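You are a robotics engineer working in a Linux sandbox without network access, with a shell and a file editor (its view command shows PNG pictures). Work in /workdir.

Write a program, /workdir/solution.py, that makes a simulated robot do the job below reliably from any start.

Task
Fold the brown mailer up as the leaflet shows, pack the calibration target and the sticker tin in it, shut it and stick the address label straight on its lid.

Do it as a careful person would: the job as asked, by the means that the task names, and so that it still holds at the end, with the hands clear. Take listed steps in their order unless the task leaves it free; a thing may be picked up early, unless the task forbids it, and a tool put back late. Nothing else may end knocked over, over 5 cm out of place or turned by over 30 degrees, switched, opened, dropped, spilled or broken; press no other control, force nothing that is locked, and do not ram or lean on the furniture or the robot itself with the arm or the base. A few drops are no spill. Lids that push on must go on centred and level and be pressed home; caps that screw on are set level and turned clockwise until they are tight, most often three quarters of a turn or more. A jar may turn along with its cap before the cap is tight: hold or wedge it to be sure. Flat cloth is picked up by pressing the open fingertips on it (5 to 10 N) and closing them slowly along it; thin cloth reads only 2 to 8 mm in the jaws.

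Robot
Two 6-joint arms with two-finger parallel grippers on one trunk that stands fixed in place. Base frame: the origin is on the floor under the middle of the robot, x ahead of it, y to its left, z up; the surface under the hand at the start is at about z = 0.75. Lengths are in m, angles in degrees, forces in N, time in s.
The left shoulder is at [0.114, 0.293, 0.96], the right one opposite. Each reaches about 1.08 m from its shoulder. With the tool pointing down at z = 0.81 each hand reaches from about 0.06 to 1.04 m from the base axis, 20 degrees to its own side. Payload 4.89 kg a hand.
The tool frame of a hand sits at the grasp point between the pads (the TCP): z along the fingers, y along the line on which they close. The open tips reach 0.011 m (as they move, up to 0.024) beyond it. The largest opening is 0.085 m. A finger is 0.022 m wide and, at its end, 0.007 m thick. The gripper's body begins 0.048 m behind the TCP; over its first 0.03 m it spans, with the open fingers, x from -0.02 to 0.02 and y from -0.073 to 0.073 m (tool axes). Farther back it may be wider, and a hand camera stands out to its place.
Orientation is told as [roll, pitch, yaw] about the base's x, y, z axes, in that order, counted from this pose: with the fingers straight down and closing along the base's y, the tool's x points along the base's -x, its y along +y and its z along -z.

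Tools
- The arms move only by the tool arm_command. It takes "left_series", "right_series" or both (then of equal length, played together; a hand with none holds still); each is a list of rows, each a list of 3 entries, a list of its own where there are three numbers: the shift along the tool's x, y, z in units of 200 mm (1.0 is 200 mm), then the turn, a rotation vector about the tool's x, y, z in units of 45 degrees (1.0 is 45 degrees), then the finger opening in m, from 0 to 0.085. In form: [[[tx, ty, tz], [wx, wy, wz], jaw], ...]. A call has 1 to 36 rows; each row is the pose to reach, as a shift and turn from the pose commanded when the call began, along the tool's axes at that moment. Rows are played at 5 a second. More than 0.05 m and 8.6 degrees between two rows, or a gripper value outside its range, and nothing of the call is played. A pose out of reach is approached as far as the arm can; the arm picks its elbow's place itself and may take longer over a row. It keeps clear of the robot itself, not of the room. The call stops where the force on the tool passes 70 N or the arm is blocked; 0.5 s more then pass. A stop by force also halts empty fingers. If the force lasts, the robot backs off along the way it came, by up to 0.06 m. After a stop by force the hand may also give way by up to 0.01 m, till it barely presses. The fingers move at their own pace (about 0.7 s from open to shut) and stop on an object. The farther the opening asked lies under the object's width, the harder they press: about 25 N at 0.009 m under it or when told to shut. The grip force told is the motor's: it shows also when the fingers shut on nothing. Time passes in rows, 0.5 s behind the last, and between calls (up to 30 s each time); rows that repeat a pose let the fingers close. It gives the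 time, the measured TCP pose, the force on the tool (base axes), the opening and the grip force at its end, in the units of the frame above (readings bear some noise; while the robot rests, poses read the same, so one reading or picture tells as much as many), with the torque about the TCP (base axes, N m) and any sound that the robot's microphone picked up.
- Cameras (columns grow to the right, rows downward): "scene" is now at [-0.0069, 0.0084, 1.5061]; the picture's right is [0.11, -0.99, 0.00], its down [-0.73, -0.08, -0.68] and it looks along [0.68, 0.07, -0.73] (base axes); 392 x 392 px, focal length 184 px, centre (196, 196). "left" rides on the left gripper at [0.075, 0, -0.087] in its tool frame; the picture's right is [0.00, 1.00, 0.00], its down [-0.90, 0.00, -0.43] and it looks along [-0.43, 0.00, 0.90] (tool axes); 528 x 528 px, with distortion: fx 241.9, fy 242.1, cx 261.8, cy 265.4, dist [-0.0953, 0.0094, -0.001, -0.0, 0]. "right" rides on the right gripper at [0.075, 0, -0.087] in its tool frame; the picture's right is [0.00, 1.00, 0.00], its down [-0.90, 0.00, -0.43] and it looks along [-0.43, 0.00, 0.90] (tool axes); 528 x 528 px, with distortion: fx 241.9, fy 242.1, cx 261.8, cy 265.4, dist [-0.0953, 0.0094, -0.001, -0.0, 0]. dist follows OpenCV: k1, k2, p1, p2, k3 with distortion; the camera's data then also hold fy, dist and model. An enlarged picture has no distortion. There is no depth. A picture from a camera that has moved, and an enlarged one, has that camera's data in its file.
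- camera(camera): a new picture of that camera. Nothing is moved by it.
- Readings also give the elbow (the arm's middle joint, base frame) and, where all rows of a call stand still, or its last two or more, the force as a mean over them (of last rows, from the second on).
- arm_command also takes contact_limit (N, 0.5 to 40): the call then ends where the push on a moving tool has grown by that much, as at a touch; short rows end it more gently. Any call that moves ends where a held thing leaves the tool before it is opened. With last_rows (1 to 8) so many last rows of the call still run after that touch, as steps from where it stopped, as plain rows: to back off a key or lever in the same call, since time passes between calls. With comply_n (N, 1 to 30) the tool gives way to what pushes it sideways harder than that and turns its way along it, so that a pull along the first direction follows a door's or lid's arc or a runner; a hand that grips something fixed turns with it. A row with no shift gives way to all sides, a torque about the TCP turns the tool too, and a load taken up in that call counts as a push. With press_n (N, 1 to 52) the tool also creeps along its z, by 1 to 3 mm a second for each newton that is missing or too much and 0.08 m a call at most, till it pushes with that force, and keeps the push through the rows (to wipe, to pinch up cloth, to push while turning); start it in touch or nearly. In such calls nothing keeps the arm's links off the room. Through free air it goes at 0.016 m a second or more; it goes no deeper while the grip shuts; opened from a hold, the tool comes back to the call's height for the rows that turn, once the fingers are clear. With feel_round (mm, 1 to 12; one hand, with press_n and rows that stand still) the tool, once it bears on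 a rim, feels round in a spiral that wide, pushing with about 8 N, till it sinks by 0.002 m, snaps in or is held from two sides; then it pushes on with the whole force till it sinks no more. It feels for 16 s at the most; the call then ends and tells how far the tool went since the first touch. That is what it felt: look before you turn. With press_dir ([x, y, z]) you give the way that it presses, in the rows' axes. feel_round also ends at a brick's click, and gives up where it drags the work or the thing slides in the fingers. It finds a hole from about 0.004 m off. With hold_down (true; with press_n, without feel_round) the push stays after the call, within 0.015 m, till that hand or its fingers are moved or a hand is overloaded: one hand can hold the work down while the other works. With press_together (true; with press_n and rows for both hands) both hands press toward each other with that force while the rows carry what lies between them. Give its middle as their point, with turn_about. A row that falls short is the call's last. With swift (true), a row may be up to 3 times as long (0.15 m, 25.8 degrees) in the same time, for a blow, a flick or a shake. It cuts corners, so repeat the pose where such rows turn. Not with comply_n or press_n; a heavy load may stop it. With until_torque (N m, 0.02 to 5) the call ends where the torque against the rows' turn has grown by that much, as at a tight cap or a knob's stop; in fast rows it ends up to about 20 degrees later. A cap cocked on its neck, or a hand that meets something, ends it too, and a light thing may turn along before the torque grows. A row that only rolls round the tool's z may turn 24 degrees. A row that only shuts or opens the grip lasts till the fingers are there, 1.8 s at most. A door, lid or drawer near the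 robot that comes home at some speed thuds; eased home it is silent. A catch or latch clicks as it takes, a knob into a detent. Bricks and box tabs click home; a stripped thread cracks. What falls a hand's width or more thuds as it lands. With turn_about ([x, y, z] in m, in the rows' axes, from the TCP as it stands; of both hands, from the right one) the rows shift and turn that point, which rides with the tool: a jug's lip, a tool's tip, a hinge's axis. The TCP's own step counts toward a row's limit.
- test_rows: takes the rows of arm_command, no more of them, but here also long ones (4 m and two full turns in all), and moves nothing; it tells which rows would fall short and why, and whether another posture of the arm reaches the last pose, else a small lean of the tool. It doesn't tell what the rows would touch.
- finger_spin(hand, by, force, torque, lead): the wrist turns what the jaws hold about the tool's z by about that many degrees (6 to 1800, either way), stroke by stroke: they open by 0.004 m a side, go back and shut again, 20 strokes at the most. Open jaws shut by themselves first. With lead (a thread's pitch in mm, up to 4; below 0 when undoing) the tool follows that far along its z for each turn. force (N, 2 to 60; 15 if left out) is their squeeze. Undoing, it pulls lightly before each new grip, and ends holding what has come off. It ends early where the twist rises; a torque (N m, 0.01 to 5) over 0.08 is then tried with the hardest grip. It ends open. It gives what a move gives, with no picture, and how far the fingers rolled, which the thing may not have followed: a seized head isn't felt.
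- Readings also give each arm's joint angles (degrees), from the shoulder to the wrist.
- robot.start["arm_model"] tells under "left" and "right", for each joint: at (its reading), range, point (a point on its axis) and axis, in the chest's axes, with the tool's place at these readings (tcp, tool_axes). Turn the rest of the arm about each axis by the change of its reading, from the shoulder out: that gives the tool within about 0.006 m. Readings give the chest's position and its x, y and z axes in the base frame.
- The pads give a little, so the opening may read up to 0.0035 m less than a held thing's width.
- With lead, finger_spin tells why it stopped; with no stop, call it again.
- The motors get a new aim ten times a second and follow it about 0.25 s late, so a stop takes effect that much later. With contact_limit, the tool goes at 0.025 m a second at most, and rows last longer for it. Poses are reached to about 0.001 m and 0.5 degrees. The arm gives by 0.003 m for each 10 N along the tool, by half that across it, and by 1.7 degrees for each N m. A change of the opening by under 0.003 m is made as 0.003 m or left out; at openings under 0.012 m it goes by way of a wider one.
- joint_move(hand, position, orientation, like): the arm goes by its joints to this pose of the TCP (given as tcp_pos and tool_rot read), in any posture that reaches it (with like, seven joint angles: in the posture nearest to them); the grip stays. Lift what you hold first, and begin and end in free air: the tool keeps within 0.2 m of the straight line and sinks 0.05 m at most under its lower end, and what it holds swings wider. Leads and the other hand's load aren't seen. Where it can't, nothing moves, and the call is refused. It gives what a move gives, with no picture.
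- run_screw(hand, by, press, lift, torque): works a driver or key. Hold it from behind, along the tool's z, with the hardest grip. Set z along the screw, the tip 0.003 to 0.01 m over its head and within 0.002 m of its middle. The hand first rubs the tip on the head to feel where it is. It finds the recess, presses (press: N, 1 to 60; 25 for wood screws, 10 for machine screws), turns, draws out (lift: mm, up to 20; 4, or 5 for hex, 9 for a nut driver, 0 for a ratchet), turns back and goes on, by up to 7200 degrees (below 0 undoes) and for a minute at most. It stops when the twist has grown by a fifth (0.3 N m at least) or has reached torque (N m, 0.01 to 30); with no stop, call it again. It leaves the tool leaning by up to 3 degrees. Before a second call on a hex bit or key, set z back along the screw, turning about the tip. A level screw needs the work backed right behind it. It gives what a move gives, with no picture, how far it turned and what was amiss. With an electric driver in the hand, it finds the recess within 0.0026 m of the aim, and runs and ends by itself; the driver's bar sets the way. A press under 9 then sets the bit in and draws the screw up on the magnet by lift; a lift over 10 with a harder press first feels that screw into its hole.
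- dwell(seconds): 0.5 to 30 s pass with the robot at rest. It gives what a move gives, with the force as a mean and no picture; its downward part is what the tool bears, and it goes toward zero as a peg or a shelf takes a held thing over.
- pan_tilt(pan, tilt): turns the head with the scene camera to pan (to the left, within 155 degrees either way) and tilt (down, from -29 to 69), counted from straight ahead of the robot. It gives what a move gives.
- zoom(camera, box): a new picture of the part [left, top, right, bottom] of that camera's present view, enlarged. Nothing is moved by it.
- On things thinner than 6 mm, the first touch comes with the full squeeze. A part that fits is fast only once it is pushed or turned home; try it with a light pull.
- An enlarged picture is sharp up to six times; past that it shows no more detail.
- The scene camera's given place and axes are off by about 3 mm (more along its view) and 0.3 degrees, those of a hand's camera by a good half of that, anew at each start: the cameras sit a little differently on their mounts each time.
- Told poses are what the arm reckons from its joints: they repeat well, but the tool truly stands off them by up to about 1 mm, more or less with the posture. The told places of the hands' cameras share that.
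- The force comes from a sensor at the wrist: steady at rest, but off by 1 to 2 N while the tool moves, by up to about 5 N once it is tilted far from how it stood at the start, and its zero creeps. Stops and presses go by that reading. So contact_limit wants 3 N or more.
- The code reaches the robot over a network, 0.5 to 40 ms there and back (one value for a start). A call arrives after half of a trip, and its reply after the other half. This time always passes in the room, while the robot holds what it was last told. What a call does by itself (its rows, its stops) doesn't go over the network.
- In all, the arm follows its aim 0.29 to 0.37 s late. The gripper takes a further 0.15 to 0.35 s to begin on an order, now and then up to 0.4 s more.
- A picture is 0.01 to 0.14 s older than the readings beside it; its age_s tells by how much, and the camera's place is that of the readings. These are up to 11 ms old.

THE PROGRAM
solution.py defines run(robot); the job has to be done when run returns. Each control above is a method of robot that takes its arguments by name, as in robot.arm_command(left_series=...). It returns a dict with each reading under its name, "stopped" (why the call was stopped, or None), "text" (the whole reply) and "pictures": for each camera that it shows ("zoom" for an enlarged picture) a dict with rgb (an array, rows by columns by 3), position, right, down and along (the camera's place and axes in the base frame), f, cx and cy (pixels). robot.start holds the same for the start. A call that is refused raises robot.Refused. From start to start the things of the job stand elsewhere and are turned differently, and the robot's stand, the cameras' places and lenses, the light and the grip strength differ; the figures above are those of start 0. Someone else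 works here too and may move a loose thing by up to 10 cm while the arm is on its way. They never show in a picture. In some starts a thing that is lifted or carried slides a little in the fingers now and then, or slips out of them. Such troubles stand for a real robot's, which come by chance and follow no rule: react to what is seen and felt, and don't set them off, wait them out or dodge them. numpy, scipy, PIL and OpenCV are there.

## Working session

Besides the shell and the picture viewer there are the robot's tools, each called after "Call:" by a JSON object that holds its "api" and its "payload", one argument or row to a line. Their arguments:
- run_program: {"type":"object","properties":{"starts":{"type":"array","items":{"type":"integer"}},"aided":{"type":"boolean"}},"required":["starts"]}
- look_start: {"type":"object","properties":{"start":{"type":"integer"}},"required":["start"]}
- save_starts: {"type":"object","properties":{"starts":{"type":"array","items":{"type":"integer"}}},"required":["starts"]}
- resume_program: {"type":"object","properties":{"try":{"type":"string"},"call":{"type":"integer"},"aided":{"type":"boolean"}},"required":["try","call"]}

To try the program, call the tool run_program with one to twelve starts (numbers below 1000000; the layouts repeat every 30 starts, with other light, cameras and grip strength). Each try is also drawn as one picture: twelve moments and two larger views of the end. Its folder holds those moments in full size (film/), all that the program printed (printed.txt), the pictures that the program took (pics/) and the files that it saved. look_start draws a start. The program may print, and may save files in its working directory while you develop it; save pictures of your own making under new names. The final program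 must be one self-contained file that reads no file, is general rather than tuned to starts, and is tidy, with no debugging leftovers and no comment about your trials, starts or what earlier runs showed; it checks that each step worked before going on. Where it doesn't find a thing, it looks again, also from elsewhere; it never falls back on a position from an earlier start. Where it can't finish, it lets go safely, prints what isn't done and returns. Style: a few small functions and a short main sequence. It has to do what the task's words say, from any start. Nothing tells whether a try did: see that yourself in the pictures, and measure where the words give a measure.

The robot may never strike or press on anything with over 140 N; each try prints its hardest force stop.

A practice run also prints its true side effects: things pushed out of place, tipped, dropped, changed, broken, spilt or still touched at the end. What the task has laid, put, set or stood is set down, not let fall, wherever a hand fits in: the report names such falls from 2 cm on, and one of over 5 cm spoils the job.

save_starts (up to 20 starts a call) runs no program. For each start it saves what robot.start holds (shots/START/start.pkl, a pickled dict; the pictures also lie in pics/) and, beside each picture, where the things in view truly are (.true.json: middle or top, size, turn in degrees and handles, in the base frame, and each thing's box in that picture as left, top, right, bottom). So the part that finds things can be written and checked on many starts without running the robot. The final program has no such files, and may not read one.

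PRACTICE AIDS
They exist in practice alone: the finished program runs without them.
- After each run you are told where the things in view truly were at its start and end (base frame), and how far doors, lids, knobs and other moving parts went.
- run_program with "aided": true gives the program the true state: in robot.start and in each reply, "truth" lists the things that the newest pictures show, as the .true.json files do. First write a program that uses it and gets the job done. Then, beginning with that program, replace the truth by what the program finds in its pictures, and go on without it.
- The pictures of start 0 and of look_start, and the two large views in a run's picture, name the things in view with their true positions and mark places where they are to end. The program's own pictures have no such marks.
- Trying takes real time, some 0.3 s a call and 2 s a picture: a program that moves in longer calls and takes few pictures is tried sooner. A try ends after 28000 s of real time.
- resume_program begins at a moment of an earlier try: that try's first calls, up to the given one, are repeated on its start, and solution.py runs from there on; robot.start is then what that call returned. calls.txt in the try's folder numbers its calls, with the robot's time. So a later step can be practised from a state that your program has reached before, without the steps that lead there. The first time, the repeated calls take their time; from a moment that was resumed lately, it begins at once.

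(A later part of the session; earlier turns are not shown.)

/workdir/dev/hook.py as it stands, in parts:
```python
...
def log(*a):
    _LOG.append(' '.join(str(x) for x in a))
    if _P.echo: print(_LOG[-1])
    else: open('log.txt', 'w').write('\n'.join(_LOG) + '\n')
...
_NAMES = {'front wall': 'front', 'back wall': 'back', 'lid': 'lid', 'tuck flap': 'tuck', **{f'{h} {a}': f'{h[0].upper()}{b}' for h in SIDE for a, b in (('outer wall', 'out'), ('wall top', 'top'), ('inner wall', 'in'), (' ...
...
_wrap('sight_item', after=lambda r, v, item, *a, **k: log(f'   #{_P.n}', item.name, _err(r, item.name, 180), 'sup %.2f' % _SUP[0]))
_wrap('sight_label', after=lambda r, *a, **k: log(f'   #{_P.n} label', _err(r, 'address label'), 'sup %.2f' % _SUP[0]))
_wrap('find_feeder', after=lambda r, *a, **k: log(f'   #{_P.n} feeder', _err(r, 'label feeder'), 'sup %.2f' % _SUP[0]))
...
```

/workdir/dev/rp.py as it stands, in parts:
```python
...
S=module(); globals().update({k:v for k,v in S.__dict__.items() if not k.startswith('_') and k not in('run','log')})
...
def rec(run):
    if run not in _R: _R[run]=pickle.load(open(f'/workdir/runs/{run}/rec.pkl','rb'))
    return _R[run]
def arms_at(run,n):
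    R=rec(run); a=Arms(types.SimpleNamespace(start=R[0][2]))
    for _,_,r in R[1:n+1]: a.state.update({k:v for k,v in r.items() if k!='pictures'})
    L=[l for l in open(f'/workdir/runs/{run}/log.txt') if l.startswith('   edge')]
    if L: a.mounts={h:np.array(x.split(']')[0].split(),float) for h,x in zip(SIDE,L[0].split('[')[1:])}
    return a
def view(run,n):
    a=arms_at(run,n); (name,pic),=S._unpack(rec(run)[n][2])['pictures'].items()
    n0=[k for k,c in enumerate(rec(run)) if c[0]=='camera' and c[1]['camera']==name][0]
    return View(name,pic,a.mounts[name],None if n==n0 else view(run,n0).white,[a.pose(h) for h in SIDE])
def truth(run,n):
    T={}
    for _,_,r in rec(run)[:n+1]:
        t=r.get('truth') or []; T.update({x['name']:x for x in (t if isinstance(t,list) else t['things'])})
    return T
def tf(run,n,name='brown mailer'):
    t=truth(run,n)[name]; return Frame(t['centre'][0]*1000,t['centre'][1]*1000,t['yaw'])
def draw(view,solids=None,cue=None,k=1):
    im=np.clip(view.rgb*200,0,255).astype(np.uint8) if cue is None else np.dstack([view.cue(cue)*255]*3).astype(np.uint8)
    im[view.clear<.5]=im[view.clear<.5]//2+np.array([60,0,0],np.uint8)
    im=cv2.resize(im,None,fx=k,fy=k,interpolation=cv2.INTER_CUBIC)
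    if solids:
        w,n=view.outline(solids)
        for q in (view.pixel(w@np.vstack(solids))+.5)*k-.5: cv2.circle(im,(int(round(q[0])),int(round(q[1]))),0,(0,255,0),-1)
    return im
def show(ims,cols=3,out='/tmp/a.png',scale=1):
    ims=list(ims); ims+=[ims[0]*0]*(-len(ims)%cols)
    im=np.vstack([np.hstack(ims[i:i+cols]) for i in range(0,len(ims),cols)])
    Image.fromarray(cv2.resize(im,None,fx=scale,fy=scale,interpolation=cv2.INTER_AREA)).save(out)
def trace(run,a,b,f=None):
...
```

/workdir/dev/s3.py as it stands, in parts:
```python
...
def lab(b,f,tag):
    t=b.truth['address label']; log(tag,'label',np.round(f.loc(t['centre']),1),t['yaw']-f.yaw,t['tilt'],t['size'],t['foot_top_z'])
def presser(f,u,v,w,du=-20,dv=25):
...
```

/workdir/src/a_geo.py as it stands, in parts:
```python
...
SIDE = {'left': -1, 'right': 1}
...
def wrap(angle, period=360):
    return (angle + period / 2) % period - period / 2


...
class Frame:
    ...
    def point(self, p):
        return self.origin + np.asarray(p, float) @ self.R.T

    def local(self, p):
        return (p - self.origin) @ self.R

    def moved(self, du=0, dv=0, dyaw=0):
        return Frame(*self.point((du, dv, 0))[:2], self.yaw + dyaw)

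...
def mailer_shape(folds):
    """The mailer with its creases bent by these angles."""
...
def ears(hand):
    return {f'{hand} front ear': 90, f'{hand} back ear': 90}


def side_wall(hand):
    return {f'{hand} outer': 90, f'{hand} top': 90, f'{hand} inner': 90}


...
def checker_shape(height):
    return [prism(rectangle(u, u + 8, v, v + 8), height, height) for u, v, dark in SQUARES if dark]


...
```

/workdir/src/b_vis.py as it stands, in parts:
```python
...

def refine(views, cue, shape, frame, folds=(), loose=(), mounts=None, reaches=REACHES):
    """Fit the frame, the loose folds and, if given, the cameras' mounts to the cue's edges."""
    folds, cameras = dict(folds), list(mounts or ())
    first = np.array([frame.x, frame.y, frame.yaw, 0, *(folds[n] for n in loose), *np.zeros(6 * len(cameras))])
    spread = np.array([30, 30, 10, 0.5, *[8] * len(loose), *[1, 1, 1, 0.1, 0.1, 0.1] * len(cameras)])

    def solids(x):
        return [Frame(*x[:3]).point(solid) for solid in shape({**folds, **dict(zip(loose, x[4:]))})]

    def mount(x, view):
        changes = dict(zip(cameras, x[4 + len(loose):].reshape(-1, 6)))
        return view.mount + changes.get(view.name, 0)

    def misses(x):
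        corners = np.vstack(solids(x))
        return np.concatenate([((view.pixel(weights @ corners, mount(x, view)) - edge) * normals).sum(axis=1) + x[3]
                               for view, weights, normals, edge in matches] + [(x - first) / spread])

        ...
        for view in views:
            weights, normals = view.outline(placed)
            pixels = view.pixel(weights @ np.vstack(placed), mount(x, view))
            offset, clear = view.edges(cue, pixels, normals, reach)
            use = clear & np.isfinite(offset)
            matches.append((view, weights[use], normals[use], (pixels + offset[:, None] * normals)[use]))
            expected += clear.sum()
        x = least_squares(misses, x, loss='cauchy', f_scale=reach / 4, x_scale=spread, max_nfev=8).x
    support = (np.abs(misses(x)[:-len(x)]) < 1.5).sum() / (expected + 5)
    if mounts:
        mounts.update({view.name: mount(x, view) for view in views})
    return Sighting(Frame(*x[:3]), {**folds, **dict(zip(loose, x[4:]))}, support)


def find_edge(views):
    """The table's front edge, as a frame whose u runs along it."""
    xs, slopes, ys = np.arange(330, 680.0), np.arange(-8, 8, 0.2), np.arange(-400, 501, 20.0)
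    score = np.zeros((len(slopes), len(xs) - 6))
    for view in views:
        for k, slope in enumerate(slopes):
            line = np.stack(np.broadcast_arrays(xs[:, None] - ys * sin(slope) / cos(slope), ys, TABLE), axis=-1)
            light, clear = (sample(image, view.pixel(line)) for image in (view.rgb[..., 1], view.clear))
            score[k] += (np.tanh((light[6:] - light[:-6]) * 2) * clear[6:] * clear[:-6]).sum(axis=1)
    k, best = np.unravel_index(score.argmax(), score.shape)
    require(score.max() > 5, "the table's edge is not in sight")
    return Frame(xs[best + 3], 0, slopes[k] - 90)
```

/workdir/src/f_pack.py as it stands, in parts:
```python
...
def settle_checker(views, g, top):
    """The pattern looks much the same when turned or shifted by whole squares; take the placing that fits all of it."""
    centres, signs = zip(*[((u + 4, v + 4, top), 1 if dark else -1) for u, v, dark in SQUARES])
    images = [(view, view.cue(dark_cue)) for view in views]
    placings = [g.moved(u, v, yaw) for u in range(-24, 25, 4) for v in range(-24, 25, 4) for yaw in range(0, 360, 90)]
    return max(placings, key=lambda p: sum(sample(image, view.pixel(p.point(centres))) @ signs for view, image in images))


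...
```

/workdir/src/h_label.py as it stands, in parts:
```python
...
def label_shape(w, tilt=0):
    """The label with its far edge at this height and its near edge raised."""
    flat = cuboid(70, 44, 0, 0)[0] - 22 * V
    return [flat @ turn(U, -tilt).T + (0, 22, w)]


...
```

View /tmp/a.png

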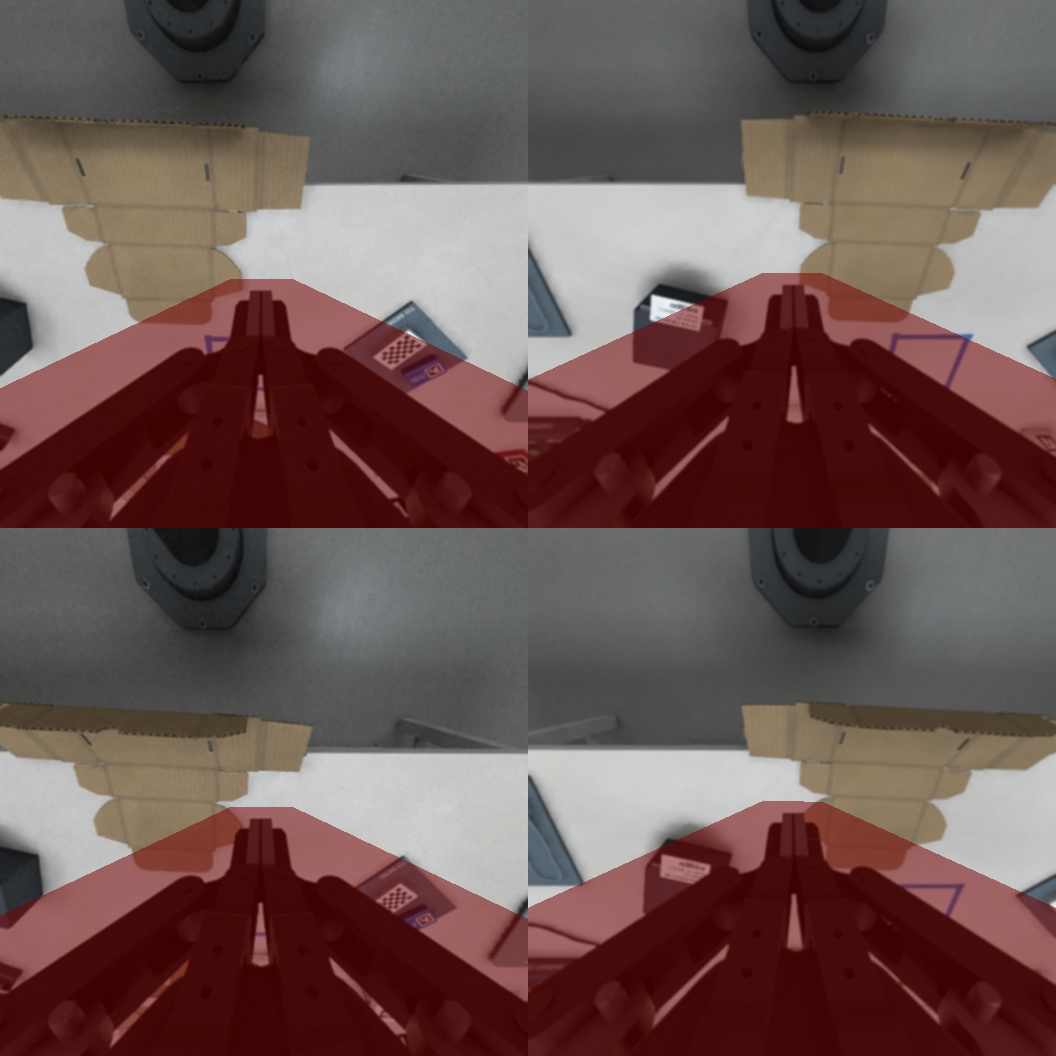

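```bash
cd /workdir; cat > /tmp/t.py <<'E'
import sys; sys.path.insert(0,'/workdir/dev')
from rp import *
trace('050_start5',159,177,tf('050_start5',158))
E
python3 /tmp/t.py | cut -c1-200; ls runs/046_start11; grep -h -A1 "s crease_back_wall" runs/0{38,39,46,50}*/log.txt >/dev/null; for d in runs/0{46,50}*; do grep -m1 "back=[2-5]" $d/log.txt | cut -c1-150; done; grep -n -A14 "s pack sticker" runs/046_start11/log.txt | cut -c1-150; sed -n 1,200p dev/sw_all.py; sed -n 1,200p dev/sweep.py
```

```text
159 324s arm 5 L[-245.6  118.   192.8] F[ 0.2 -0.3  0.2] j70.0   (array([0., 0.]), 0, 0) 
160 325s dwe 0 L[-245.5  118.   192.4] F[-0.3 -0.3  0.3] j70.0 R[148.4 -53.5 240.5] F[ 1.  -0.2 -1. ] j0.0   (array([0., 0.]), 0, 0) 
162 330s arm 13 L[-253.8  136.4   68.6] F[-0.  -0.2 -0.1] j72.8   (array([0., 0.]), 0, 0) 
163 331s dwe 0 L[-253.9  136.8   68.7] F[-0.5  0.  -0.1] j72.8 R[148.4 -53.5 240.5] F[ 1.1 -0.3 -0.6] j0.0   (array([0., 0.]), 0, 0) 
165 332s arm 1 L[-253.7  137.2   45.4] F[ 0.3 -0.2 -0.5] j72.8   (array([0., 0.]), 0, 0) 
166 334s arm 6 L[-253.6  136.8   17.8] F[-0.1  0.1 -0.5] j72.8   (array([0., 0.]), 0, 0) 
167 336s arm 3 L[-254.7  136.9   12.9] F[ 0.1 -0.   0. ] j52.0   (array([0., 0.]), 0, 0) 
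168 337s arm 1 L[-254.9  136.9   37.5] F[-0.3  0.4 -1.4] j52.0   (array([0., 0.]), 0, 0) 
169 340s arm 13 L[-161.6  -25.    99.9] F[-0.3 -0.4 -0.5] j52.0   (array([ 31., -44.]), 28, 0) 
170 341s dwe 0 L[-161.2  -24.5  100. ] F[-0.4 -0.3 -0.5] j52.0 R[148.3 -53.5 240.6] F[ 0.6  0.8 -0.4] j0.0   (array([ 31., -44.]), 28, 0) 
172 342s arm 2 R[149.2  -7.1 239.8] F[ 0.5 -0.1 -1.6] j0.0   (array([ 31., -44.]), 28, 0) 
173 344s dwe 0 L[-161.2  -24.6  100. ] F[-0.5 -0.1 -0.7] j52.0 R[149.   -7.2 239.7] F[ 0.8 -0.6 -1.4] j0.0   (array([ 31., -44.]), 28, 0) 
175 346s arm 6 L[  0.4 -56.   79.7] F[-0.2 -0.7 -1.1] j52.0   (array([184., -31.]), 40, 0) 
176 348s arm 11 L[  0.9 -55.5  36. ] F[ 0.2 -0.3 -1.5] j52.0 stopped in row 11 (left hand): the force  (array([186., -32.]), 41, 0) 
177 350s arm 2 L[  0.6 -54.9 115.3] F[-0.3 -0.7 -0.9] j52.0   (array([186., -32.]), 41, 0) 
calls.txt
film
film.png
log.txt
pics
printed.txt
rec.pkl
solution.py
   #61 mailer (622.5,-47.8,-94.2) err(-0.1,-1.5,-0.2) sup 0.86 front=84 back=27 lid=11 | front80 back35
   #85 mailer (423.1,81.1,-92.4) err(1.0,-1.8,0.6) sup 0.95 front=81 back=32 lid=4 | front80 back35
   #49 mailer (529.7,64.2,-96.9) err(0.9,-0.2,0.1) sup 0.94 front=81 back=33 lid=5 | front80 back35
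   #61 mailer (576.1,56.3,-94.7) err(-0.3,0.0,-0.7) sup 0.94 front=81 back=32 lid=4 | back34 front80
   #49 mailer (465.9,19.2,-91.9) err(0.8,-0.1,0.1) sup 0.95 front=81 back=32 lid=4 | front80 back34
   #63 mailer (466.7,61.3,-92.1) err(-0.3,-1.3,-0.1) tilt11 sup 0.60 front=94 back=35 lid=41 | front81 lid-2 back12
57:#208 387s pack sticker tin
58-   #211 sticker tin (626.1,408.8,69.0) err(1.8,-1.3,-0.0) sup 0.90
59-#211 390s pick sticker tin
60-   #214 sticker tin (627.2,408.8,69.2) err(1.4,-0.3,0.2) sup 0.76
61-#218 401s put sticker tin
62-   #219 stopped in row 9 (left hand): the held thing left the tool; the comman
63-   #222 sticker tin None sup 0.33
64-   #225 mailer (462.3,84.7,-89.6) err(1.3,-2.7,0.4) sup 0.97 front=90 back=90 lid=0 | Rfe89 Rout90 front90 Rtop85 Rin95 Rbe89 back89 Lfe89 Lbe89 Lo
65-   #228 covered 5234
66-   #231 sticker tin (513.5,312.7,27.6) err(-1.2,-1.2,0.6) sup 0.79
67-#231 415s pick sticker tin
68-   #234 sticker tin (512.4,309.5,27.5) err(1.2,1.1,0.5) sup 0.72
69-#238 424s put sticker tin
70-   #241 sticker tin None sup 0.48
71-   #244 mailer (462.3,84.8,-89.6) err(1.2,-2.7,0.4) sup 0.97 front=90 back=90 lid=0 | Rfe89 Rout90 front90 Rtop85 Rin95 Rbe89 back89 Lfe89 Lbe89 Lo
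import sys; sys.path.insert(0,"/workdir/dev")
import sweep
from sweep import *
from multiprocessing import Pool
G=sweep.G
def one(s):
    d=LAY[s]; b=Bench(Frame(d['edge'],0,-90),Frame(*d['board']),Frame(*d['feeder'])); f=choose_station(b)
    a=Dry(d['edge'],b.feeder,b.board); a.state={'left_grip_force':20}; a.tip=lambda h:a.aim[h].p+a.aim[h].R[:,2]*24
    G['sight_mailer']=lambda v,near,folds,*k:Sighting(near,folds,1); G['misfit']=lambda *k:0; 
    cf=ORIG['covered_floor']
    G['sight_item']=lambda v,item,floor,near,reach,**k:Frame(*d['target' if item is TARGET else 'tin']) if floor==8 else near
    G['holds']=lambda a,item:a.aim['left'].jaw==item.width-10; G['find_feeder']=lambda v,near,r:near; G['sight_label']=lambda v,near,*k:near
    def hook(n):
        fn=ORIG[n]
        def w(*k,**kw):
            if n=='take_label': a.label_there=False
            a.mark('before '+n)
            try: r=fn(*k,**kw)
            except ValueError:
                if n!='covered_floor': raise
                r=1e5
            if n=='hold_front_wall': M.frame=k[2]
            if n=='take_label': r=True
            a.mark(n+''.join(' '+x for x in k if isinstance(x,str))); return r
        G[n]=w
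    for n in ORIG: hook(n)
    a.go({h:[overhead(f,240,aside=SIDE[h]*135)] for h in SIDE}); a.worst={}; a.low=[]
    M=Mailer(a,f); G['fold_tray'](M,f); low=f.local(np.vstack(a.low))
    pickle.dump(low,open(f'/tmp/low{s}.pkl','wb'))
    G['pack'](a,TARGET,M,b); G['pack'](a,TIN,M,b)
    G['shut'](M); G['stick_label'](a,M,b)
    return f'{s} edge {d["edge"]} y={f.y:.0f} t={a.time:.0f} '+'; '.join(o for o in a.out)
ORIG={n:G[n] for n in 'raise_front_wall crease_back_wall raise_back_wall hold_front_wall fold_ears right_back_wall raise_side_wall lock_side_wall find_item pick put covered_floor fold_wing crease_tuck close_lid find_label take_label lay_label press_label'.split()}
if __name__=='__main__':
    for o in Pool().imap(one,[int(a) for a in sys.argv[1:]] or range(20)): print(o,flush=True)
"""offline replay of src steps"""
import sys,pickle,glob,numpy as np
sys.path.insert(0,'/workdir/dev')
import geo, fake as FK
G={}
def load(names=None):
    for f in sorted(glob.glob('/workdir/src/[a-z]_*.py')): exec(open(f).read(),G)
    G['require']=lambda *a:None
    globals().update({k:v for k,v in G.items() if not k.startswith('__')})
load()
LAY=pickle.load(open('/workdir/dev/layouts.pkl','rb'))
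def m(p): return (p.p/1000,p.R,p.jaw/1000)
def rect_gap(P,f,l,w,h):
    q=np.abs(f.local(P)-[0,0,h/2])-[l/2,w/2,h/2]; return (np.linalg.norm(np.maximum(q,0),axis=1)+np.minimum(q.max(1),0))
_HP={}
def hand_pts(pose):
    j=int(round(pose.jaw/5)*5)
    if j not in _HP: _HP[j]=np.vstack([geo.box_pts(c,R,h,.012) for n,c,R,h in geo.hand_boxes(j/1000)])*1000
    return _HP[j]@pose.R.T+pose.p
RAD={'fore':68,'w1':60,'w2':55,'w3':45}
class Dry(Arms):
    lim={'reach':-.5,'joint':3,'body':10,'arms':30,'hands':7,'table':12,'feeder':10,'board':4,'mailer':4}
    def __init__(s,edge=490,feeder=None,board=None,start=4):
        st=pickle.load(open(f'/workdir/shots/{start}/start.pkl','rb'))
        s.q={h:np.array(st[h+'_joint angles'])[geo.IDX] for h in SIDE}; s.aim={h:Pose(FK.fk(h,s.q[h])[0]*1000,FK.fk(h,s.q[h])[1],85) for h in SIDE}
        s.edge,s.feeder,s.board=edge,feeder,board; s.worst={}; s.out=[]; s.time=0; s.clicked={'left','right'}; s.trail=[]; s.low=[]; s.box=None; s.hits={}
    def keep(s,k,v,info=''):
        if k not in s.worst or v<s.worst[k][0]: s.worst[k]=(v,info)
    def pose(s,h): return s.aim[h]
    def force(s,h): return np.zeros(3)
    def wait(s,t): s.time+=t
    def look(s,*h): s.time+=.8; return []
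    def play(s,rows,**o):
        n=len(next(iter(rows.values()))); s.time+=.5+.2*n
        for i in range(n):
            for h,path in rows.items():
                po=s.aim[h]=path[i]
                if i%2 and i<n-1 and not getattr(s,'fine',0): continue
                q,e,_=geo.ik(h,po.p/1000,po.R,s.q[h]); s.keep('reach',-e*1000,h[0])
                if e<.002: s.q[h]=q
                v,k=FK.margins(h,q); s.keep('joint',v,h[0]+str(k)); C=geo.capsules(h,q); s.keep('body',FK.body_gap(C)*1000,h[0])
                s.keep('table',FK.table_link_gap(C,s.edge/1000)*1000,h[0]); P=hand_pts(po); s.low.append(P[P[:,2]<TABLE+90])
                far=P[(P-po.p)@po.R[:,2]<-10]; qq=np.c_[s.edge-far[:,0],far[:,2]-TABLE]; s.keep('table',(np.linalg.norm(np.maximum(qq,0),axis=1)+np.minimum(qq.max(1),0)).min()+6,h[0]+' hand')
                if s.feeder:
                    s.keep('feeder',min(rect_gap(P,s.feeder,120,118,75).min(),rect_gap(P,s.feeder.moved(0,-61),70,44,1).min() if 0 else 999),h[0])
                    if getattr(s,'label_there',True): s.keep('feeder',rect_gap(P-[0,0,75],s.feeder.moved(0,-61),70,44,1).min(),h[0]+' label')
                    for nm,a,b,r in C:
                        if nm in RAD: s.keep('feeder',rect_gap(np.linspace(a,b,8)*1000,s.feeder.moved(0,-12),120,142,75).min()-RAD[nm],h[0]+nm)
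                if s.board: s.keep('board',min(rect_gap(P,s.board,150,190,8).min(),rect_gap(P,s.board,100,150,25).min()),h[0])
                if s.box:
                    f,folds=s.box; M=getattr(s,'_M',None)
                    if M is None or M[0] is not s.box: M=s._M=(s.box,{nm:panel_pts(nm,f,folds) for nm in PANELS})
                    for (part,pan),d in geo.clear(m(po),M[1],.004).items():
                        if not part.startswith(('pad','tongue')): s.hits[h[0]+':'+part+'/'+pan]=min(s.hits.get(h[0]+':'+part+'/'+pan,9),d*1000)
            if i%3==0 or i==n-1:
                g=geo.arm_gap(s.q['left'],s.q['right']); s.keep('arms',g[0]*1000,g[1]+'/'+g[2])
                if np.linalg.norm(s.aim['left'].p-s.aim['right'].p)<220 and (i%6==0 or i==n-1): s.keep('hands',1000*geo.hand_gap(*[m(s.aim[h]) for h in SIDE]))
        return n,False
    def mark(s,tag):
        bad=' '.join(f'{k}={v:.0f}({i})' for k,(v,i) in s.worst.items() if v<s.lim[k])+''.join(f' {k}={v:.0f}' for k,v in s.hits.items())
        if bad: s.out.append(f'{tag}: {bad}')
        s.worst={}; s.hits={}
_PP={}
def panel_pts(nm,f,folds):
    so=dict(zip(PANELS,mailer_shape(folds)))[nm]; k=len(so)//2; mid=(so[:k]+so[k:])/2
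    if nm not in _PP:
        flat=PANELS[nm][3][:k,:2]; P=[p for a,b in zip(flat,np.roll(flat,-1,0)) for p in np.linspace(a,b,int(np.linalg.norm(b-a)/3)+2)]
        lo,hi=flat.min(0),flat.max(0); P+=[(u,v) for u in np.arange(lo[0],hi[0],5) for v in np.arange(lo[1],hi[1],5) if cv2.pointPolygonTest(flat.astype(np.float32),(float(u),float(v)),False)>0]
        _PP[nm]=np.c_[np.array(P),np.ones(len(P))]@np.linalg.pinv(np.c_[flat,np.ones(k)])
    return f.point(_PP[nm]@mid)/1000
```

```bash
cd /workdir; nproc; ls -d runs/0{38,39,4[0-9],50}* | tr '\n' ' '; cat > /tmp/t.py <<'E'
import sys; sys.path.insert(0,'/workdir/dev')
from rp import *
R=rec('050_start4')
print([(n,c[0],list((c[2].get('pictures') or {}))) for n,c in enumerate(R[:12])])
E
python3 /tmp/t.py; grep -h "^   edge" runs/0{38,39,46,50}*/log.txt | sed 's/.*blank//' ; cut -c1-170 runs/050_start12/log.txt | head -12;  cut -c1-170 runs/050_start4/log.txt | tail -42
```

```text
2
runs/038_start0 runs/038_start1 runs/039_start10 runs/039_start11 runs/039_start12 runs/039_start13 runs/039_start14 runs/039_start18 runs/039_start2 runs/039_start3 runs/040_start11 runs/041_start11 runs/042_start11 runs/043_start11 runs/044_start12 runs/045_start12 runs/046_start10 runs/046_start11 runs/047_start11 runs/048_start11 runs/049_start11 runs/050_start12 runs/050_start4 runs/050_start41 runs/050_start5 runs/050_start6 runs/050_start7 [(0, 'start', ['scene', 'right', 'left']), (1, 'arm_command', []), (2, 'dwell', []), (3, 'camera', ['left']), (4, 'camera', ['right']), (5, 'arm_command', []), (6, 'dwell', []), (7, 'camera', ['left']), (8, 'camera', ['right']), (9, 'arm_command', []), (10, 'dwell', []), (11, 'camera', ['left'])]
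 (667.7,172.9,241.0) err(0.2,-0.2,-0.0) [ 1.19  2.1   3.69  0.04  0.01 -0.32] [ 1.25  3.38 -0.02  0.12  0.11 -0.35]
 (667.7,19.6,-0.2) err(-0.3,0.6,-0.2) [ 2.    0.37  3.5   0.13 -0.05  0.03] [ 2.02  2.13  1.4   0.43 -0.02  0.02]
 (722.9,-86.4,236.3) err(0.3,0.1,0.3) [ 0.07 -0.    1.44  0.03 -0.14 -0.06] [1.36 0.04 6.46 0.03 0.02 0.01]
 (552.8,0.2,307.2) err(-0.1,-1.4,0.2) [-0.58 -0.09  4.45  0.17  0.36 -0.06] [ 0.32 -0.63  2.23  0.1   0.1  -0.25]
 (639.0,171.1,229.6) err(0.6,-0.8,0.6) [-0.29  6.36  4.7   0.57 -0.12 -0.03] [ 0.93  4.25  0.24  0.54  0.25 -0.35]
 (607.8,66.5,200.0) err(1.0,-0.9,0.0) [ 0.06  3.79 -1.74  0.07 -0.22 -0.04] [ 0.01  1.79  2.48  0.03 -0.01  0.02]
 (684.2,135.6,45.1) err(-0.9,1.7,0.1) [ 0.11  0.95  5.51 -0.02  0.07 -0.22] [ 0.67 -0.94 -3.95  0.04  0.01  0.21]
 (744.1,84.3,301.2) err(-0.3,0.3,0.2) [-1.47  0.04  1.8   0.13 -0.02 -0.32] [-0.31  3.78  1.59  0.01  0.07 -0.06]
 (718.4,-60.0,239.3) err(1.2,-0.0,0.3) [ 0.33  2.04  1.8   0.23 -0.15 -0.02] [-0.24  0.24  5.66  0.15 -0.01  0.02]
 (606.3,56.5,286.8) err(-0.4,0.4,-0.2) [-0.46  2.07  0.85  0.    0.03  0.07] [-0.26  0.66  3.71  0.1   0.13 -0.09]
 (723.0,-86.3,236.3) err(0.2,0.2,0.3) [ 0.04 -0.09  1.59  0.03 -0.12 -0.04] [1.22 0.07 6.71 0.02 0.01 0.03]
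 (552.9,0.2,307.2) err(0.0,-1.3,0.2) [-0.58 -0.12  4.32  0.17  0.38 -0.07] [ 0.25 -0.71  2.12  0.1   0.09 -0.26]
 (639.0,171.1,229.6) err(0.6,-0.8,0.6) [-0.12  6.49  4.96  0.61 -0.15 -0.02] [ 0.95  4.39  0.11  0.58  0.24 -0.32]
 (634.8,78.5,255.8) err(1.5,0.1,-0.2) [-0.05  3.07  0.93  0.03 -0.06  0.39] [ 1.58 -0.01  1.22  0.24  0.05  0.33]
 (657.0,45.7,204.3) err(0.6,-1.1,-0.7) [ 1.37  0.38 -1.17  0.1  -0.05  0.29] [ 0.34  1.49  2.39 -0.03 -0.02  0.25]
 (564.0,-32.3,259.5) err(0.3,0.0,0.5) [ 0.48  2.98 -0.02  0.39 -0.03 -0.13] [-0.13  0.71  2.95  0.   -0.08 -0.  ]
 (699.0,183.7,187.5) err(2.1,0.0,0.5) [-0.1   0.29  2.48  0.28  0.03 -0.13] [-1.88  2.4   0.15  0.02  0.27 -0.35]
#0 0s survey
   #4 feeder (589.8,-257.9,289.7) err(-0.5,-1.1,-0.3) sup 0.69
   edge 441.0 -89.8 board (593.9,500.9,104.6) err(1.6,2.8,0.6) blank (639.0,171.1,229.6) err(0.6,-0.8,0.6) [-0.12  6.49  4.96  0.61 -0.15 -0.02] [ 0.95  4.39  0.11  0.58 
#8 10s bring_to_station
   #12 mailer (640.2,171.3,229.7) err(-0.4,-0.0,0.7) sup 0.95 | 
   #16 mailer (639.3,167.3,229.7) err(3.3,1.9,0.7) sup 0.83 | 
   #20 mailer (640.2,171.2,229.7) err(-0.2,0.0,0.7) sup 0.95 | 
   #24 mailer (639.5,167.1,229.7) err(3.3,2.1,0.7) sup 0.82 | 
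   #28 mailer (640.2,171.4,229.7) err(-0.4,-0.1,0.7) sup 0.95 | 
   #32 mailer (639.2,167.2,229.7) err(3.4,1.9,0.7) sup 0.83 | 
   #36 mailer (640.2,171.3,229.7) err(-0.4,-0.1,0.7) sup 0.95 | 
   #40 mailer (639.4,167.2,229.7) err(3.3,2.0,0.7) sup 0.84 | 
   #149 mailer (567.5,59.1,-90.4) err(0.9,-0.5,-0.4) sup 0.96 front=91 back=89 lid=0 | Rin92 Rtop87 Rout90 Rfe89 Rbe89 Lin92 front90 Ltop88 Lout90 Lfe89 Lbe89 back89
#149 303s pack calibration target
   #152 calibration target (702.9,435.5,292.1) err(1.2,1.5,0.1) sup 0.94
#152 308s pick calibration target
   #155 calibration target (702.2,435.0,292.1) err(1.4,0.7,0.1) sup 0.97
#159 320s put calibration target
   #162 calibration target (542.3,218.6,-0.7) err(0.3,-0.3,0.3) sup 0.89
   #165 mailer (567.8,58.9,-90.6) err(1.1,-0.2,-0.6) sup 0.97 front=91 back=89 lid=1 | Rin92 Rtop87 Rout90 Rfe89 Rbe89 Lin92 front90 Ltop88 Lout90 Lfe89 Lbe89 back89
   #168 stopped in row 7 (left hand): the force on the tool changed by as much
   #173 covered 5562
#173 338s pack sticker tin
   #176 sticker tin (784.9,460.9,100.2) err(1.4,1.7,0.2) sup 0.89
#176 342s pick sticker tin
   #179 sticker tin (783.9,460.6,100.3) err(1.6,0.7,0.3) sup 0.87
#183 354s put sticker tin
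   #186 sticker tin (546.3,219.4,-0.8) err(3.3,-0.6,0.2) tilt1 sup 0.75
   #189 mailer (567.7,58.8,-90.6) err(1.2,-0.3,-0.6) sup 0.97 front=91 back=89 lid=1 | Rin92 Rtop87 Rout90 Rfe89 Rbe89 Lin92 front90 Ltop88 Lout90 Lfe89 Lbe89 back89
   #192 stopped in row 7 (left hand): the force on the tool changed by as much
   #197 covered 9201
#197 373s shut
   #201 mailer (568.0,59.4,-90.5) err(0.6,-0.0,-0.5) sup 0.97 front=92 back=89 lid=1 | Rin92 Rtop87 Rout90 Rfe89 Rbe89 Lin92 front90 Ltop88 Lout90 Lfe89 Lbe89 back89
#201 376s fold_wing right
   #211 mailer (567.8,59.5,-90.7) err(0.5,-0.2,0.3) sup 0.96 front=91 back=89 lid=1 | Rin93 Rtop87 Rout90 Rfe89 Rbe89 Lin92 Rwing97 front90 Ltop88 Lout90 Lfe89 Lbe89 back
#211 399s fold_wing left
   #221 mailer (566.8,59.2,-90.7) err(0.8,-0.2,-0.7) sup 0.95 front=91 back=88 lid=2 | Rin93 Rtop87 Rout90 Rfe89 Rbe89 Lin92 Rwing97 front90 Ltop88 Lout90 Lfe89 Lbe89 bac
#221 422s close_lid
#221 422s crease_tuck
   #237 mailer (560.9,59.7,-90.8) err(0.3,-0.1,0.2) sup 0.70 front=89 back=92 lid=44 | Rin93 Rtop87 Rout90 Rfe89 Rbe89 Lin92 Rwing97 front89 Ltop88 Lout90 Lfe89 Lbe89 bac
#237 462s stick_label
   #240 feeder (694.1,-247.4,231.7) err(2.1,-2.0,-0.3) sup 0.57
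   #243 label (649.2,-209.9,231.7) err(0.6,0.7,-0.3) sup 0.90
#243 469s take_label
   #250 mailer (560.9,60.4,-90.8) err(-0.4,-0.1,0.2) sup 0.97 front=91 back=91 lid=86 | Rin93 Rtop87 Rout90 Rfe89 Rbe89 Lin92 Rwing97 front89 Ltop88 Lout90 Lfe89 Lbe89 ba
#250 483s lay_label
   #253 label (562.0,38.0,-90.2) err(2.0,-2.0,0.8) tilt31 sup 0.84
   #256 stopped in row 7 (left hand): the force on the tool changed by as much
#259 502s press_label
   #261 stopped in row 7 (left hand): the force on the tool changed by as much
   #267 mailer (561.1,59.6,-90.8) err(0.4,0.1,0.2) sup 0.72 front=91 back=91 lid=71 | Rin93 Rtop87 Rout90 Rfe89 Rbe89 Lin92 Rwing97 front89 Ltop88 Lout90 Lfe89 Lbe89 back
   #270 label (561.1,40.7,-91.1) err(0.3,0.1,-0.1) tilt3 sup 0.95
PRINT The mailer is folded, packed, shut and labelled.
end #270 522s real 909s cpu 20s | Rin93 Rtop87 Rout90 Rfe89 Rbe89 Lin92 Rwing97 front89 Ltop88 Lout90 Lfe89 Lbe89 back91 lid92 Lwing97 tuck88
```

```bash
cd /workdir; cat > dev/cal.py <<'E'
import sys,re,os; os.environ['OMP_NUM_THREADS']='1'; sys.path.insert(0,'/workdir/dev')
import rp
from rp import *
from multiprocessing import Pool
src=open('/workdir/src/b_vis.py').read()
code=src[src.index('def refine'):src.index('def find_edge')]
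def variant(sp,sa,N):
    c=code.replace('[1, 1, 1, 0.1, 0.1, 0.1]',f'[{sp},{sp},{sp},{sa},{sa},{sa}]').replace('[(x - first) / spread]',f'[(x - first) / spread]*{N}').replace('[:-len(x)]',f'[:-{N}*len(x)]')
    g=dict(S.__dict__); exec(c,g); return g['refine']
VAR={'now':(1,.1,1),'N8':(1,.1,8),'N30':(1,.1,30),'N100':(1,.1,100),'none':None}
plain=variant(1,.1,1)
def one(run):
    L=open(f'/workdir/runs/{run}/log.txt').read().split('\n'); R=rec(run); out={}
    cams=[n for n,c in enumerate(R) if c[0]=='camera']
    V4=[view(run,n) for n in cams[:4]]; f0=tf(run,cams[0])
    jobs=[]; seen=set()
    for l in L:
        m=re.match(r'\s+#(\d+) (mailer|calibration target|sticker tin|label) \(',l)
        if not m or m[1] in seen: continue
        n=int(m[1]); seen.add(m[1]); ns=[n-1,n] if R[n-1][0]=='camera' else [n]
        vs=[view(run,k) for k in ns]; T=truth(run,n); h=min(v.eye[2] for v in vs)-750
        if m[2]=='mailer':
            folds={S._NAMES[k[13:]]:t['now'] for k,t in T.items() if 'now' in t and k[13:] in S._NAMES}
            if abs(folds.get('front',0))<3: jobs.append(('flat hi' if h>260 else 'flat lo',vs,card_cue,mailer_shape({}),tf(run,n)))
            elif folds.get('Lin',0)>80 and folds.get('Lwing',0)<10 and folds.get('Rwing',0)<10:
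                jobs.append(('tray%d'%len(vs),vs,card_cue,mailer_shape({'front':90,'back':folds['back'],'lid':folds['lid'],**ears('left'),**ears('right'),**side_wall('left'),**side_wall('right')}),tf(run,n)))
        elif m[2]=='label':
            t=T['address label']
            if t['centre'][2]>.82 and t['tilt']<10: jobs.append(('label',vs,white_cue,label_shape(75.4),tf(run,n,'address label')))
        elif m[2]=='calibration target':
            t=T[m[2]]; top=t['foot_top_z'][1]*1000-750
            jobs.append(('target'+(' held' if top>40 else ' lo' if h<220 else ' hi'),vs,dark_cue,checker_shape(top),tf(run,n,m[2])))
    for name,v in VAR.items():
        mounts={h:np.zeros(6) for h in SIDE}
        for x in V4: x.mount=np.zeros(6)
        if v: variant(*v)(V4,card_cue,mailer_shape,f0,mounts=mounts)
        for kind,vs,cue,solids,f in jobs[:40]:
            for x in vs: x.mount=mounts[x.name]
            if kind.startswith('target'): f=settle_checker(vs,f,solids[0][0,2])
            g=plain(vs,cue,lambda _:solids,f,reaches=(5,4,3)).frame
            t=f if not kind.startswith('target') else None
            out.setdefault((kind,name),[]).append((g,f,run))
    res={}
    for (kind,name),v in out.items():
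        res[kind,name]=[(g.x,g.y,g.yaw) for g,f,_ in v]
    tr={}
    for kind,vs,cue,solids,f in jobs[:40]: tr.setdefault(kind,[]).append((f.x,f.y,f.yaw))
    return {k:np.array(v)-np.array(tr[k[0]]) for k,v in res.items()}
if __name__=='__main__':
    runs='038_start0 038_start1 039_start13 039_start14 039_start18 039_start2 039_start3 046_start10 046_start11 050_start12 050_start4 050_start5 050_start6 050_start7'.split()
    A=Pool(2).map(one,runs); pickle.dump(A,open('/tmp/cal.pkl','wb'))
    for kind in sorted({k[0] for a in A for k in a}):
        row=[]
        for name in VAR:
            E=np.array([a[kind,name].mean(0)*[1,1,0]+[0,0,np.abs(wrap(a[kind,name][:,2],180)).mean()] for a in A if (kind,name) in a])
            d=np.hypot(E[:,0],E[:,1]); row.append(f'{name}: {np.sqrt((d**2).mean()):.1f}/{d.max():.1f} m({E[:,0].mean():.1f},{E[:,1].mean():.1f}) y{E[:,2].mean():.2f}')
        print(f'{kind:12s}',' | '.join(row))
E
time python3 dev/cal.py
```

```text
flat hi      now: 1.2/2.5 m(-0.4,0.1) y0.31 | N8: 1.2/2.3 m(-0.6,0.1) y0.26 | N30: 1.4/2.3 m(-0.9,0.2) y0.25 | N100: 2.0/3.9 m(-1.4,0.0) y0.27 | none: 2.1/3.8 m(-1.5,-0.0) y0.27
flat lo      now: 1.8/3.5 m(-0.2,-0.4) y0.32 | N8: 1.3/2.3 m(-0.4,-0.1) y0.32 | N30: 1.5/2.9 m(-0.5,0.1) y0.30 | N100: 1.9/3.1 m(-0.8,0.3) y0.33 | none: 2.1/3.5 m(-0.9,0.3) y0.33
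label        now: 1.6/2.9 m(0.4,0.5) y0.27 | N8: 1.1/1.7 m(-0.1,0.2) y0.24 | N30: 1.1/1.9 m(-0.1,-0.0) y0.23 | N100: 1.6/2.7 m(-0.6,-0.3) y0.22 | none: 1.8/3.0 m(-0.7,-0.3) y0.22
target held  now: 2.1/3.7 m(-0.7,-0.6) y0.32 | N8: 2.7/3.7 m(-1.7,-0.4) y0.37 | N30: 2.6/3.9 m(-1.6,-0.6) y0.37 | N100: 2.6/3.9 m(-1.6,-0.7) y0.40 | none: 2.7/3.8 m(-1.6,-0.8) y0.38
target hi    now: 1.3/2.3 m(0.7,-0.1) y0.29 | N8: 1.2/2.2 m(0.4,-0.1) y0.30 | N30: 1.2/2.2 m(0.1,-0.1) y0.31 | N100: 1.7/3.0 m(-0.5,-0.2) y0.31 | none: 1.9/3.3 m(-0.6,-0.2) y0.31
target lo    now: 1.7/2.8 m(0.5,0.1) y0.29 | N8: 1.6/3.2 m(0.1,0.4) y0.30 | N30: 1.6/3.5 m(-0.1,0.6) y0.32 | N100: 1.7/3.3 m(-0.3,0.3) y0.29 | none: 1.9/3.5 m(-0.3,0.3) y0.29
tray1        now: 1.5/3.1 m(-0.1,-0.3) y0.24 | N8: 1.2/2.4 m(-0.3,-0.2) y0.19 | N30: 1.3/1.8 m(-0.1,0.2) y0.17 | N100: 1.9/2.7 m(-0.6,-0.1) y0.17 | none: 2.1/3.1 m(-0.7,-0.2) y0.17
tray2        now: 1.4/2.8 m(-0.5,0.2) y0.35 | N8: 1.4/2.4 m(-0.6,0.2) y0.27 | N30: 1.4/2.8 m(-0.6,0.4) y0.24 | N100: 2.2/3.8 m(-1.2,-0.1) y0.28 | none: 2.4/4.0 m(-1.3,-0.2) y0.31
real	2m6.556s
user	3m46.464s
sys	0m1.725s
```

```bash
cd /workdir; cat > /tmp/t.py <<'E'
import sys; sys.path.insert(0,'/workdir/dev')
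from rp import *
run='050_start4'
F={'front':85,'back':86,'lid':91,'tuck':90,'left wing':92,'right wing':92,**ears('left'),**ears('right'),**side_wall('left'),**side_wall('right')}
f=tf(run,237); sol=[f.point(s) for s in mailer_shape(F)]
ims=[draw(view(run,n),sol) for n in (236,237,250,253)]
show(ims,cols=2)
for ns in ((236,237),(250,),(253,),(266,267)):
    vs=[view(run,n) for n in ns]
    for loose in (['front','back','lid'],[]):
        s=refine(vs,card_cue,mailer_shape,f.moved(0,7),F,loose); print(ns,f.local(s.frame.origin),s.frame.yaw-f.yaw,s.support,[s.folds[n] for n in loose])
E
python3 /tmp/t.py
```

```text
(236, 237) [ 0.3 -0.8  0. ] 0.13418788947825533 0.6470588235294118 [np.float64(9.519814177766063), np.float64(91.01428723155036), np.float64(46.91571332571631)]
(236, 237) [ 0.2 -4.9  0. ] 0.2386926806044869 0.7066326530612245 []
(250,) [-0.5 -0.9  0. ] 0.05953317022090232 0.6473429951690821 [np.float64(14.363105478428547), np.float64(90.29497070833722), np.float64(58.28183629893057)]
(250,) [ 2.4 -1.   0. ] 0.5227847000927142 0.25870646766169153 []
(253,) [1.9 0.2 0. ] -0.09706357559100809 0.9325153374233128 [np.float64(89.1911020020467), np.float64(156.31327056297837), np.float64(91.0)]
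(253,) [0.8 1.5 0. ] 0.040603300160739764 0.8452380952380952 []
(266, 267) [ 0.5 -0.6  0. ] 0.1987876841551639 0.6513317191283293 [np.float64(15.359915486305129), np.float64(91.06813243107736), np.float64(49.66586034393616)]
(266, 267) [-1.7 -1.1  0. ] 0.17301378063034178 0.33248730964467005 []
```

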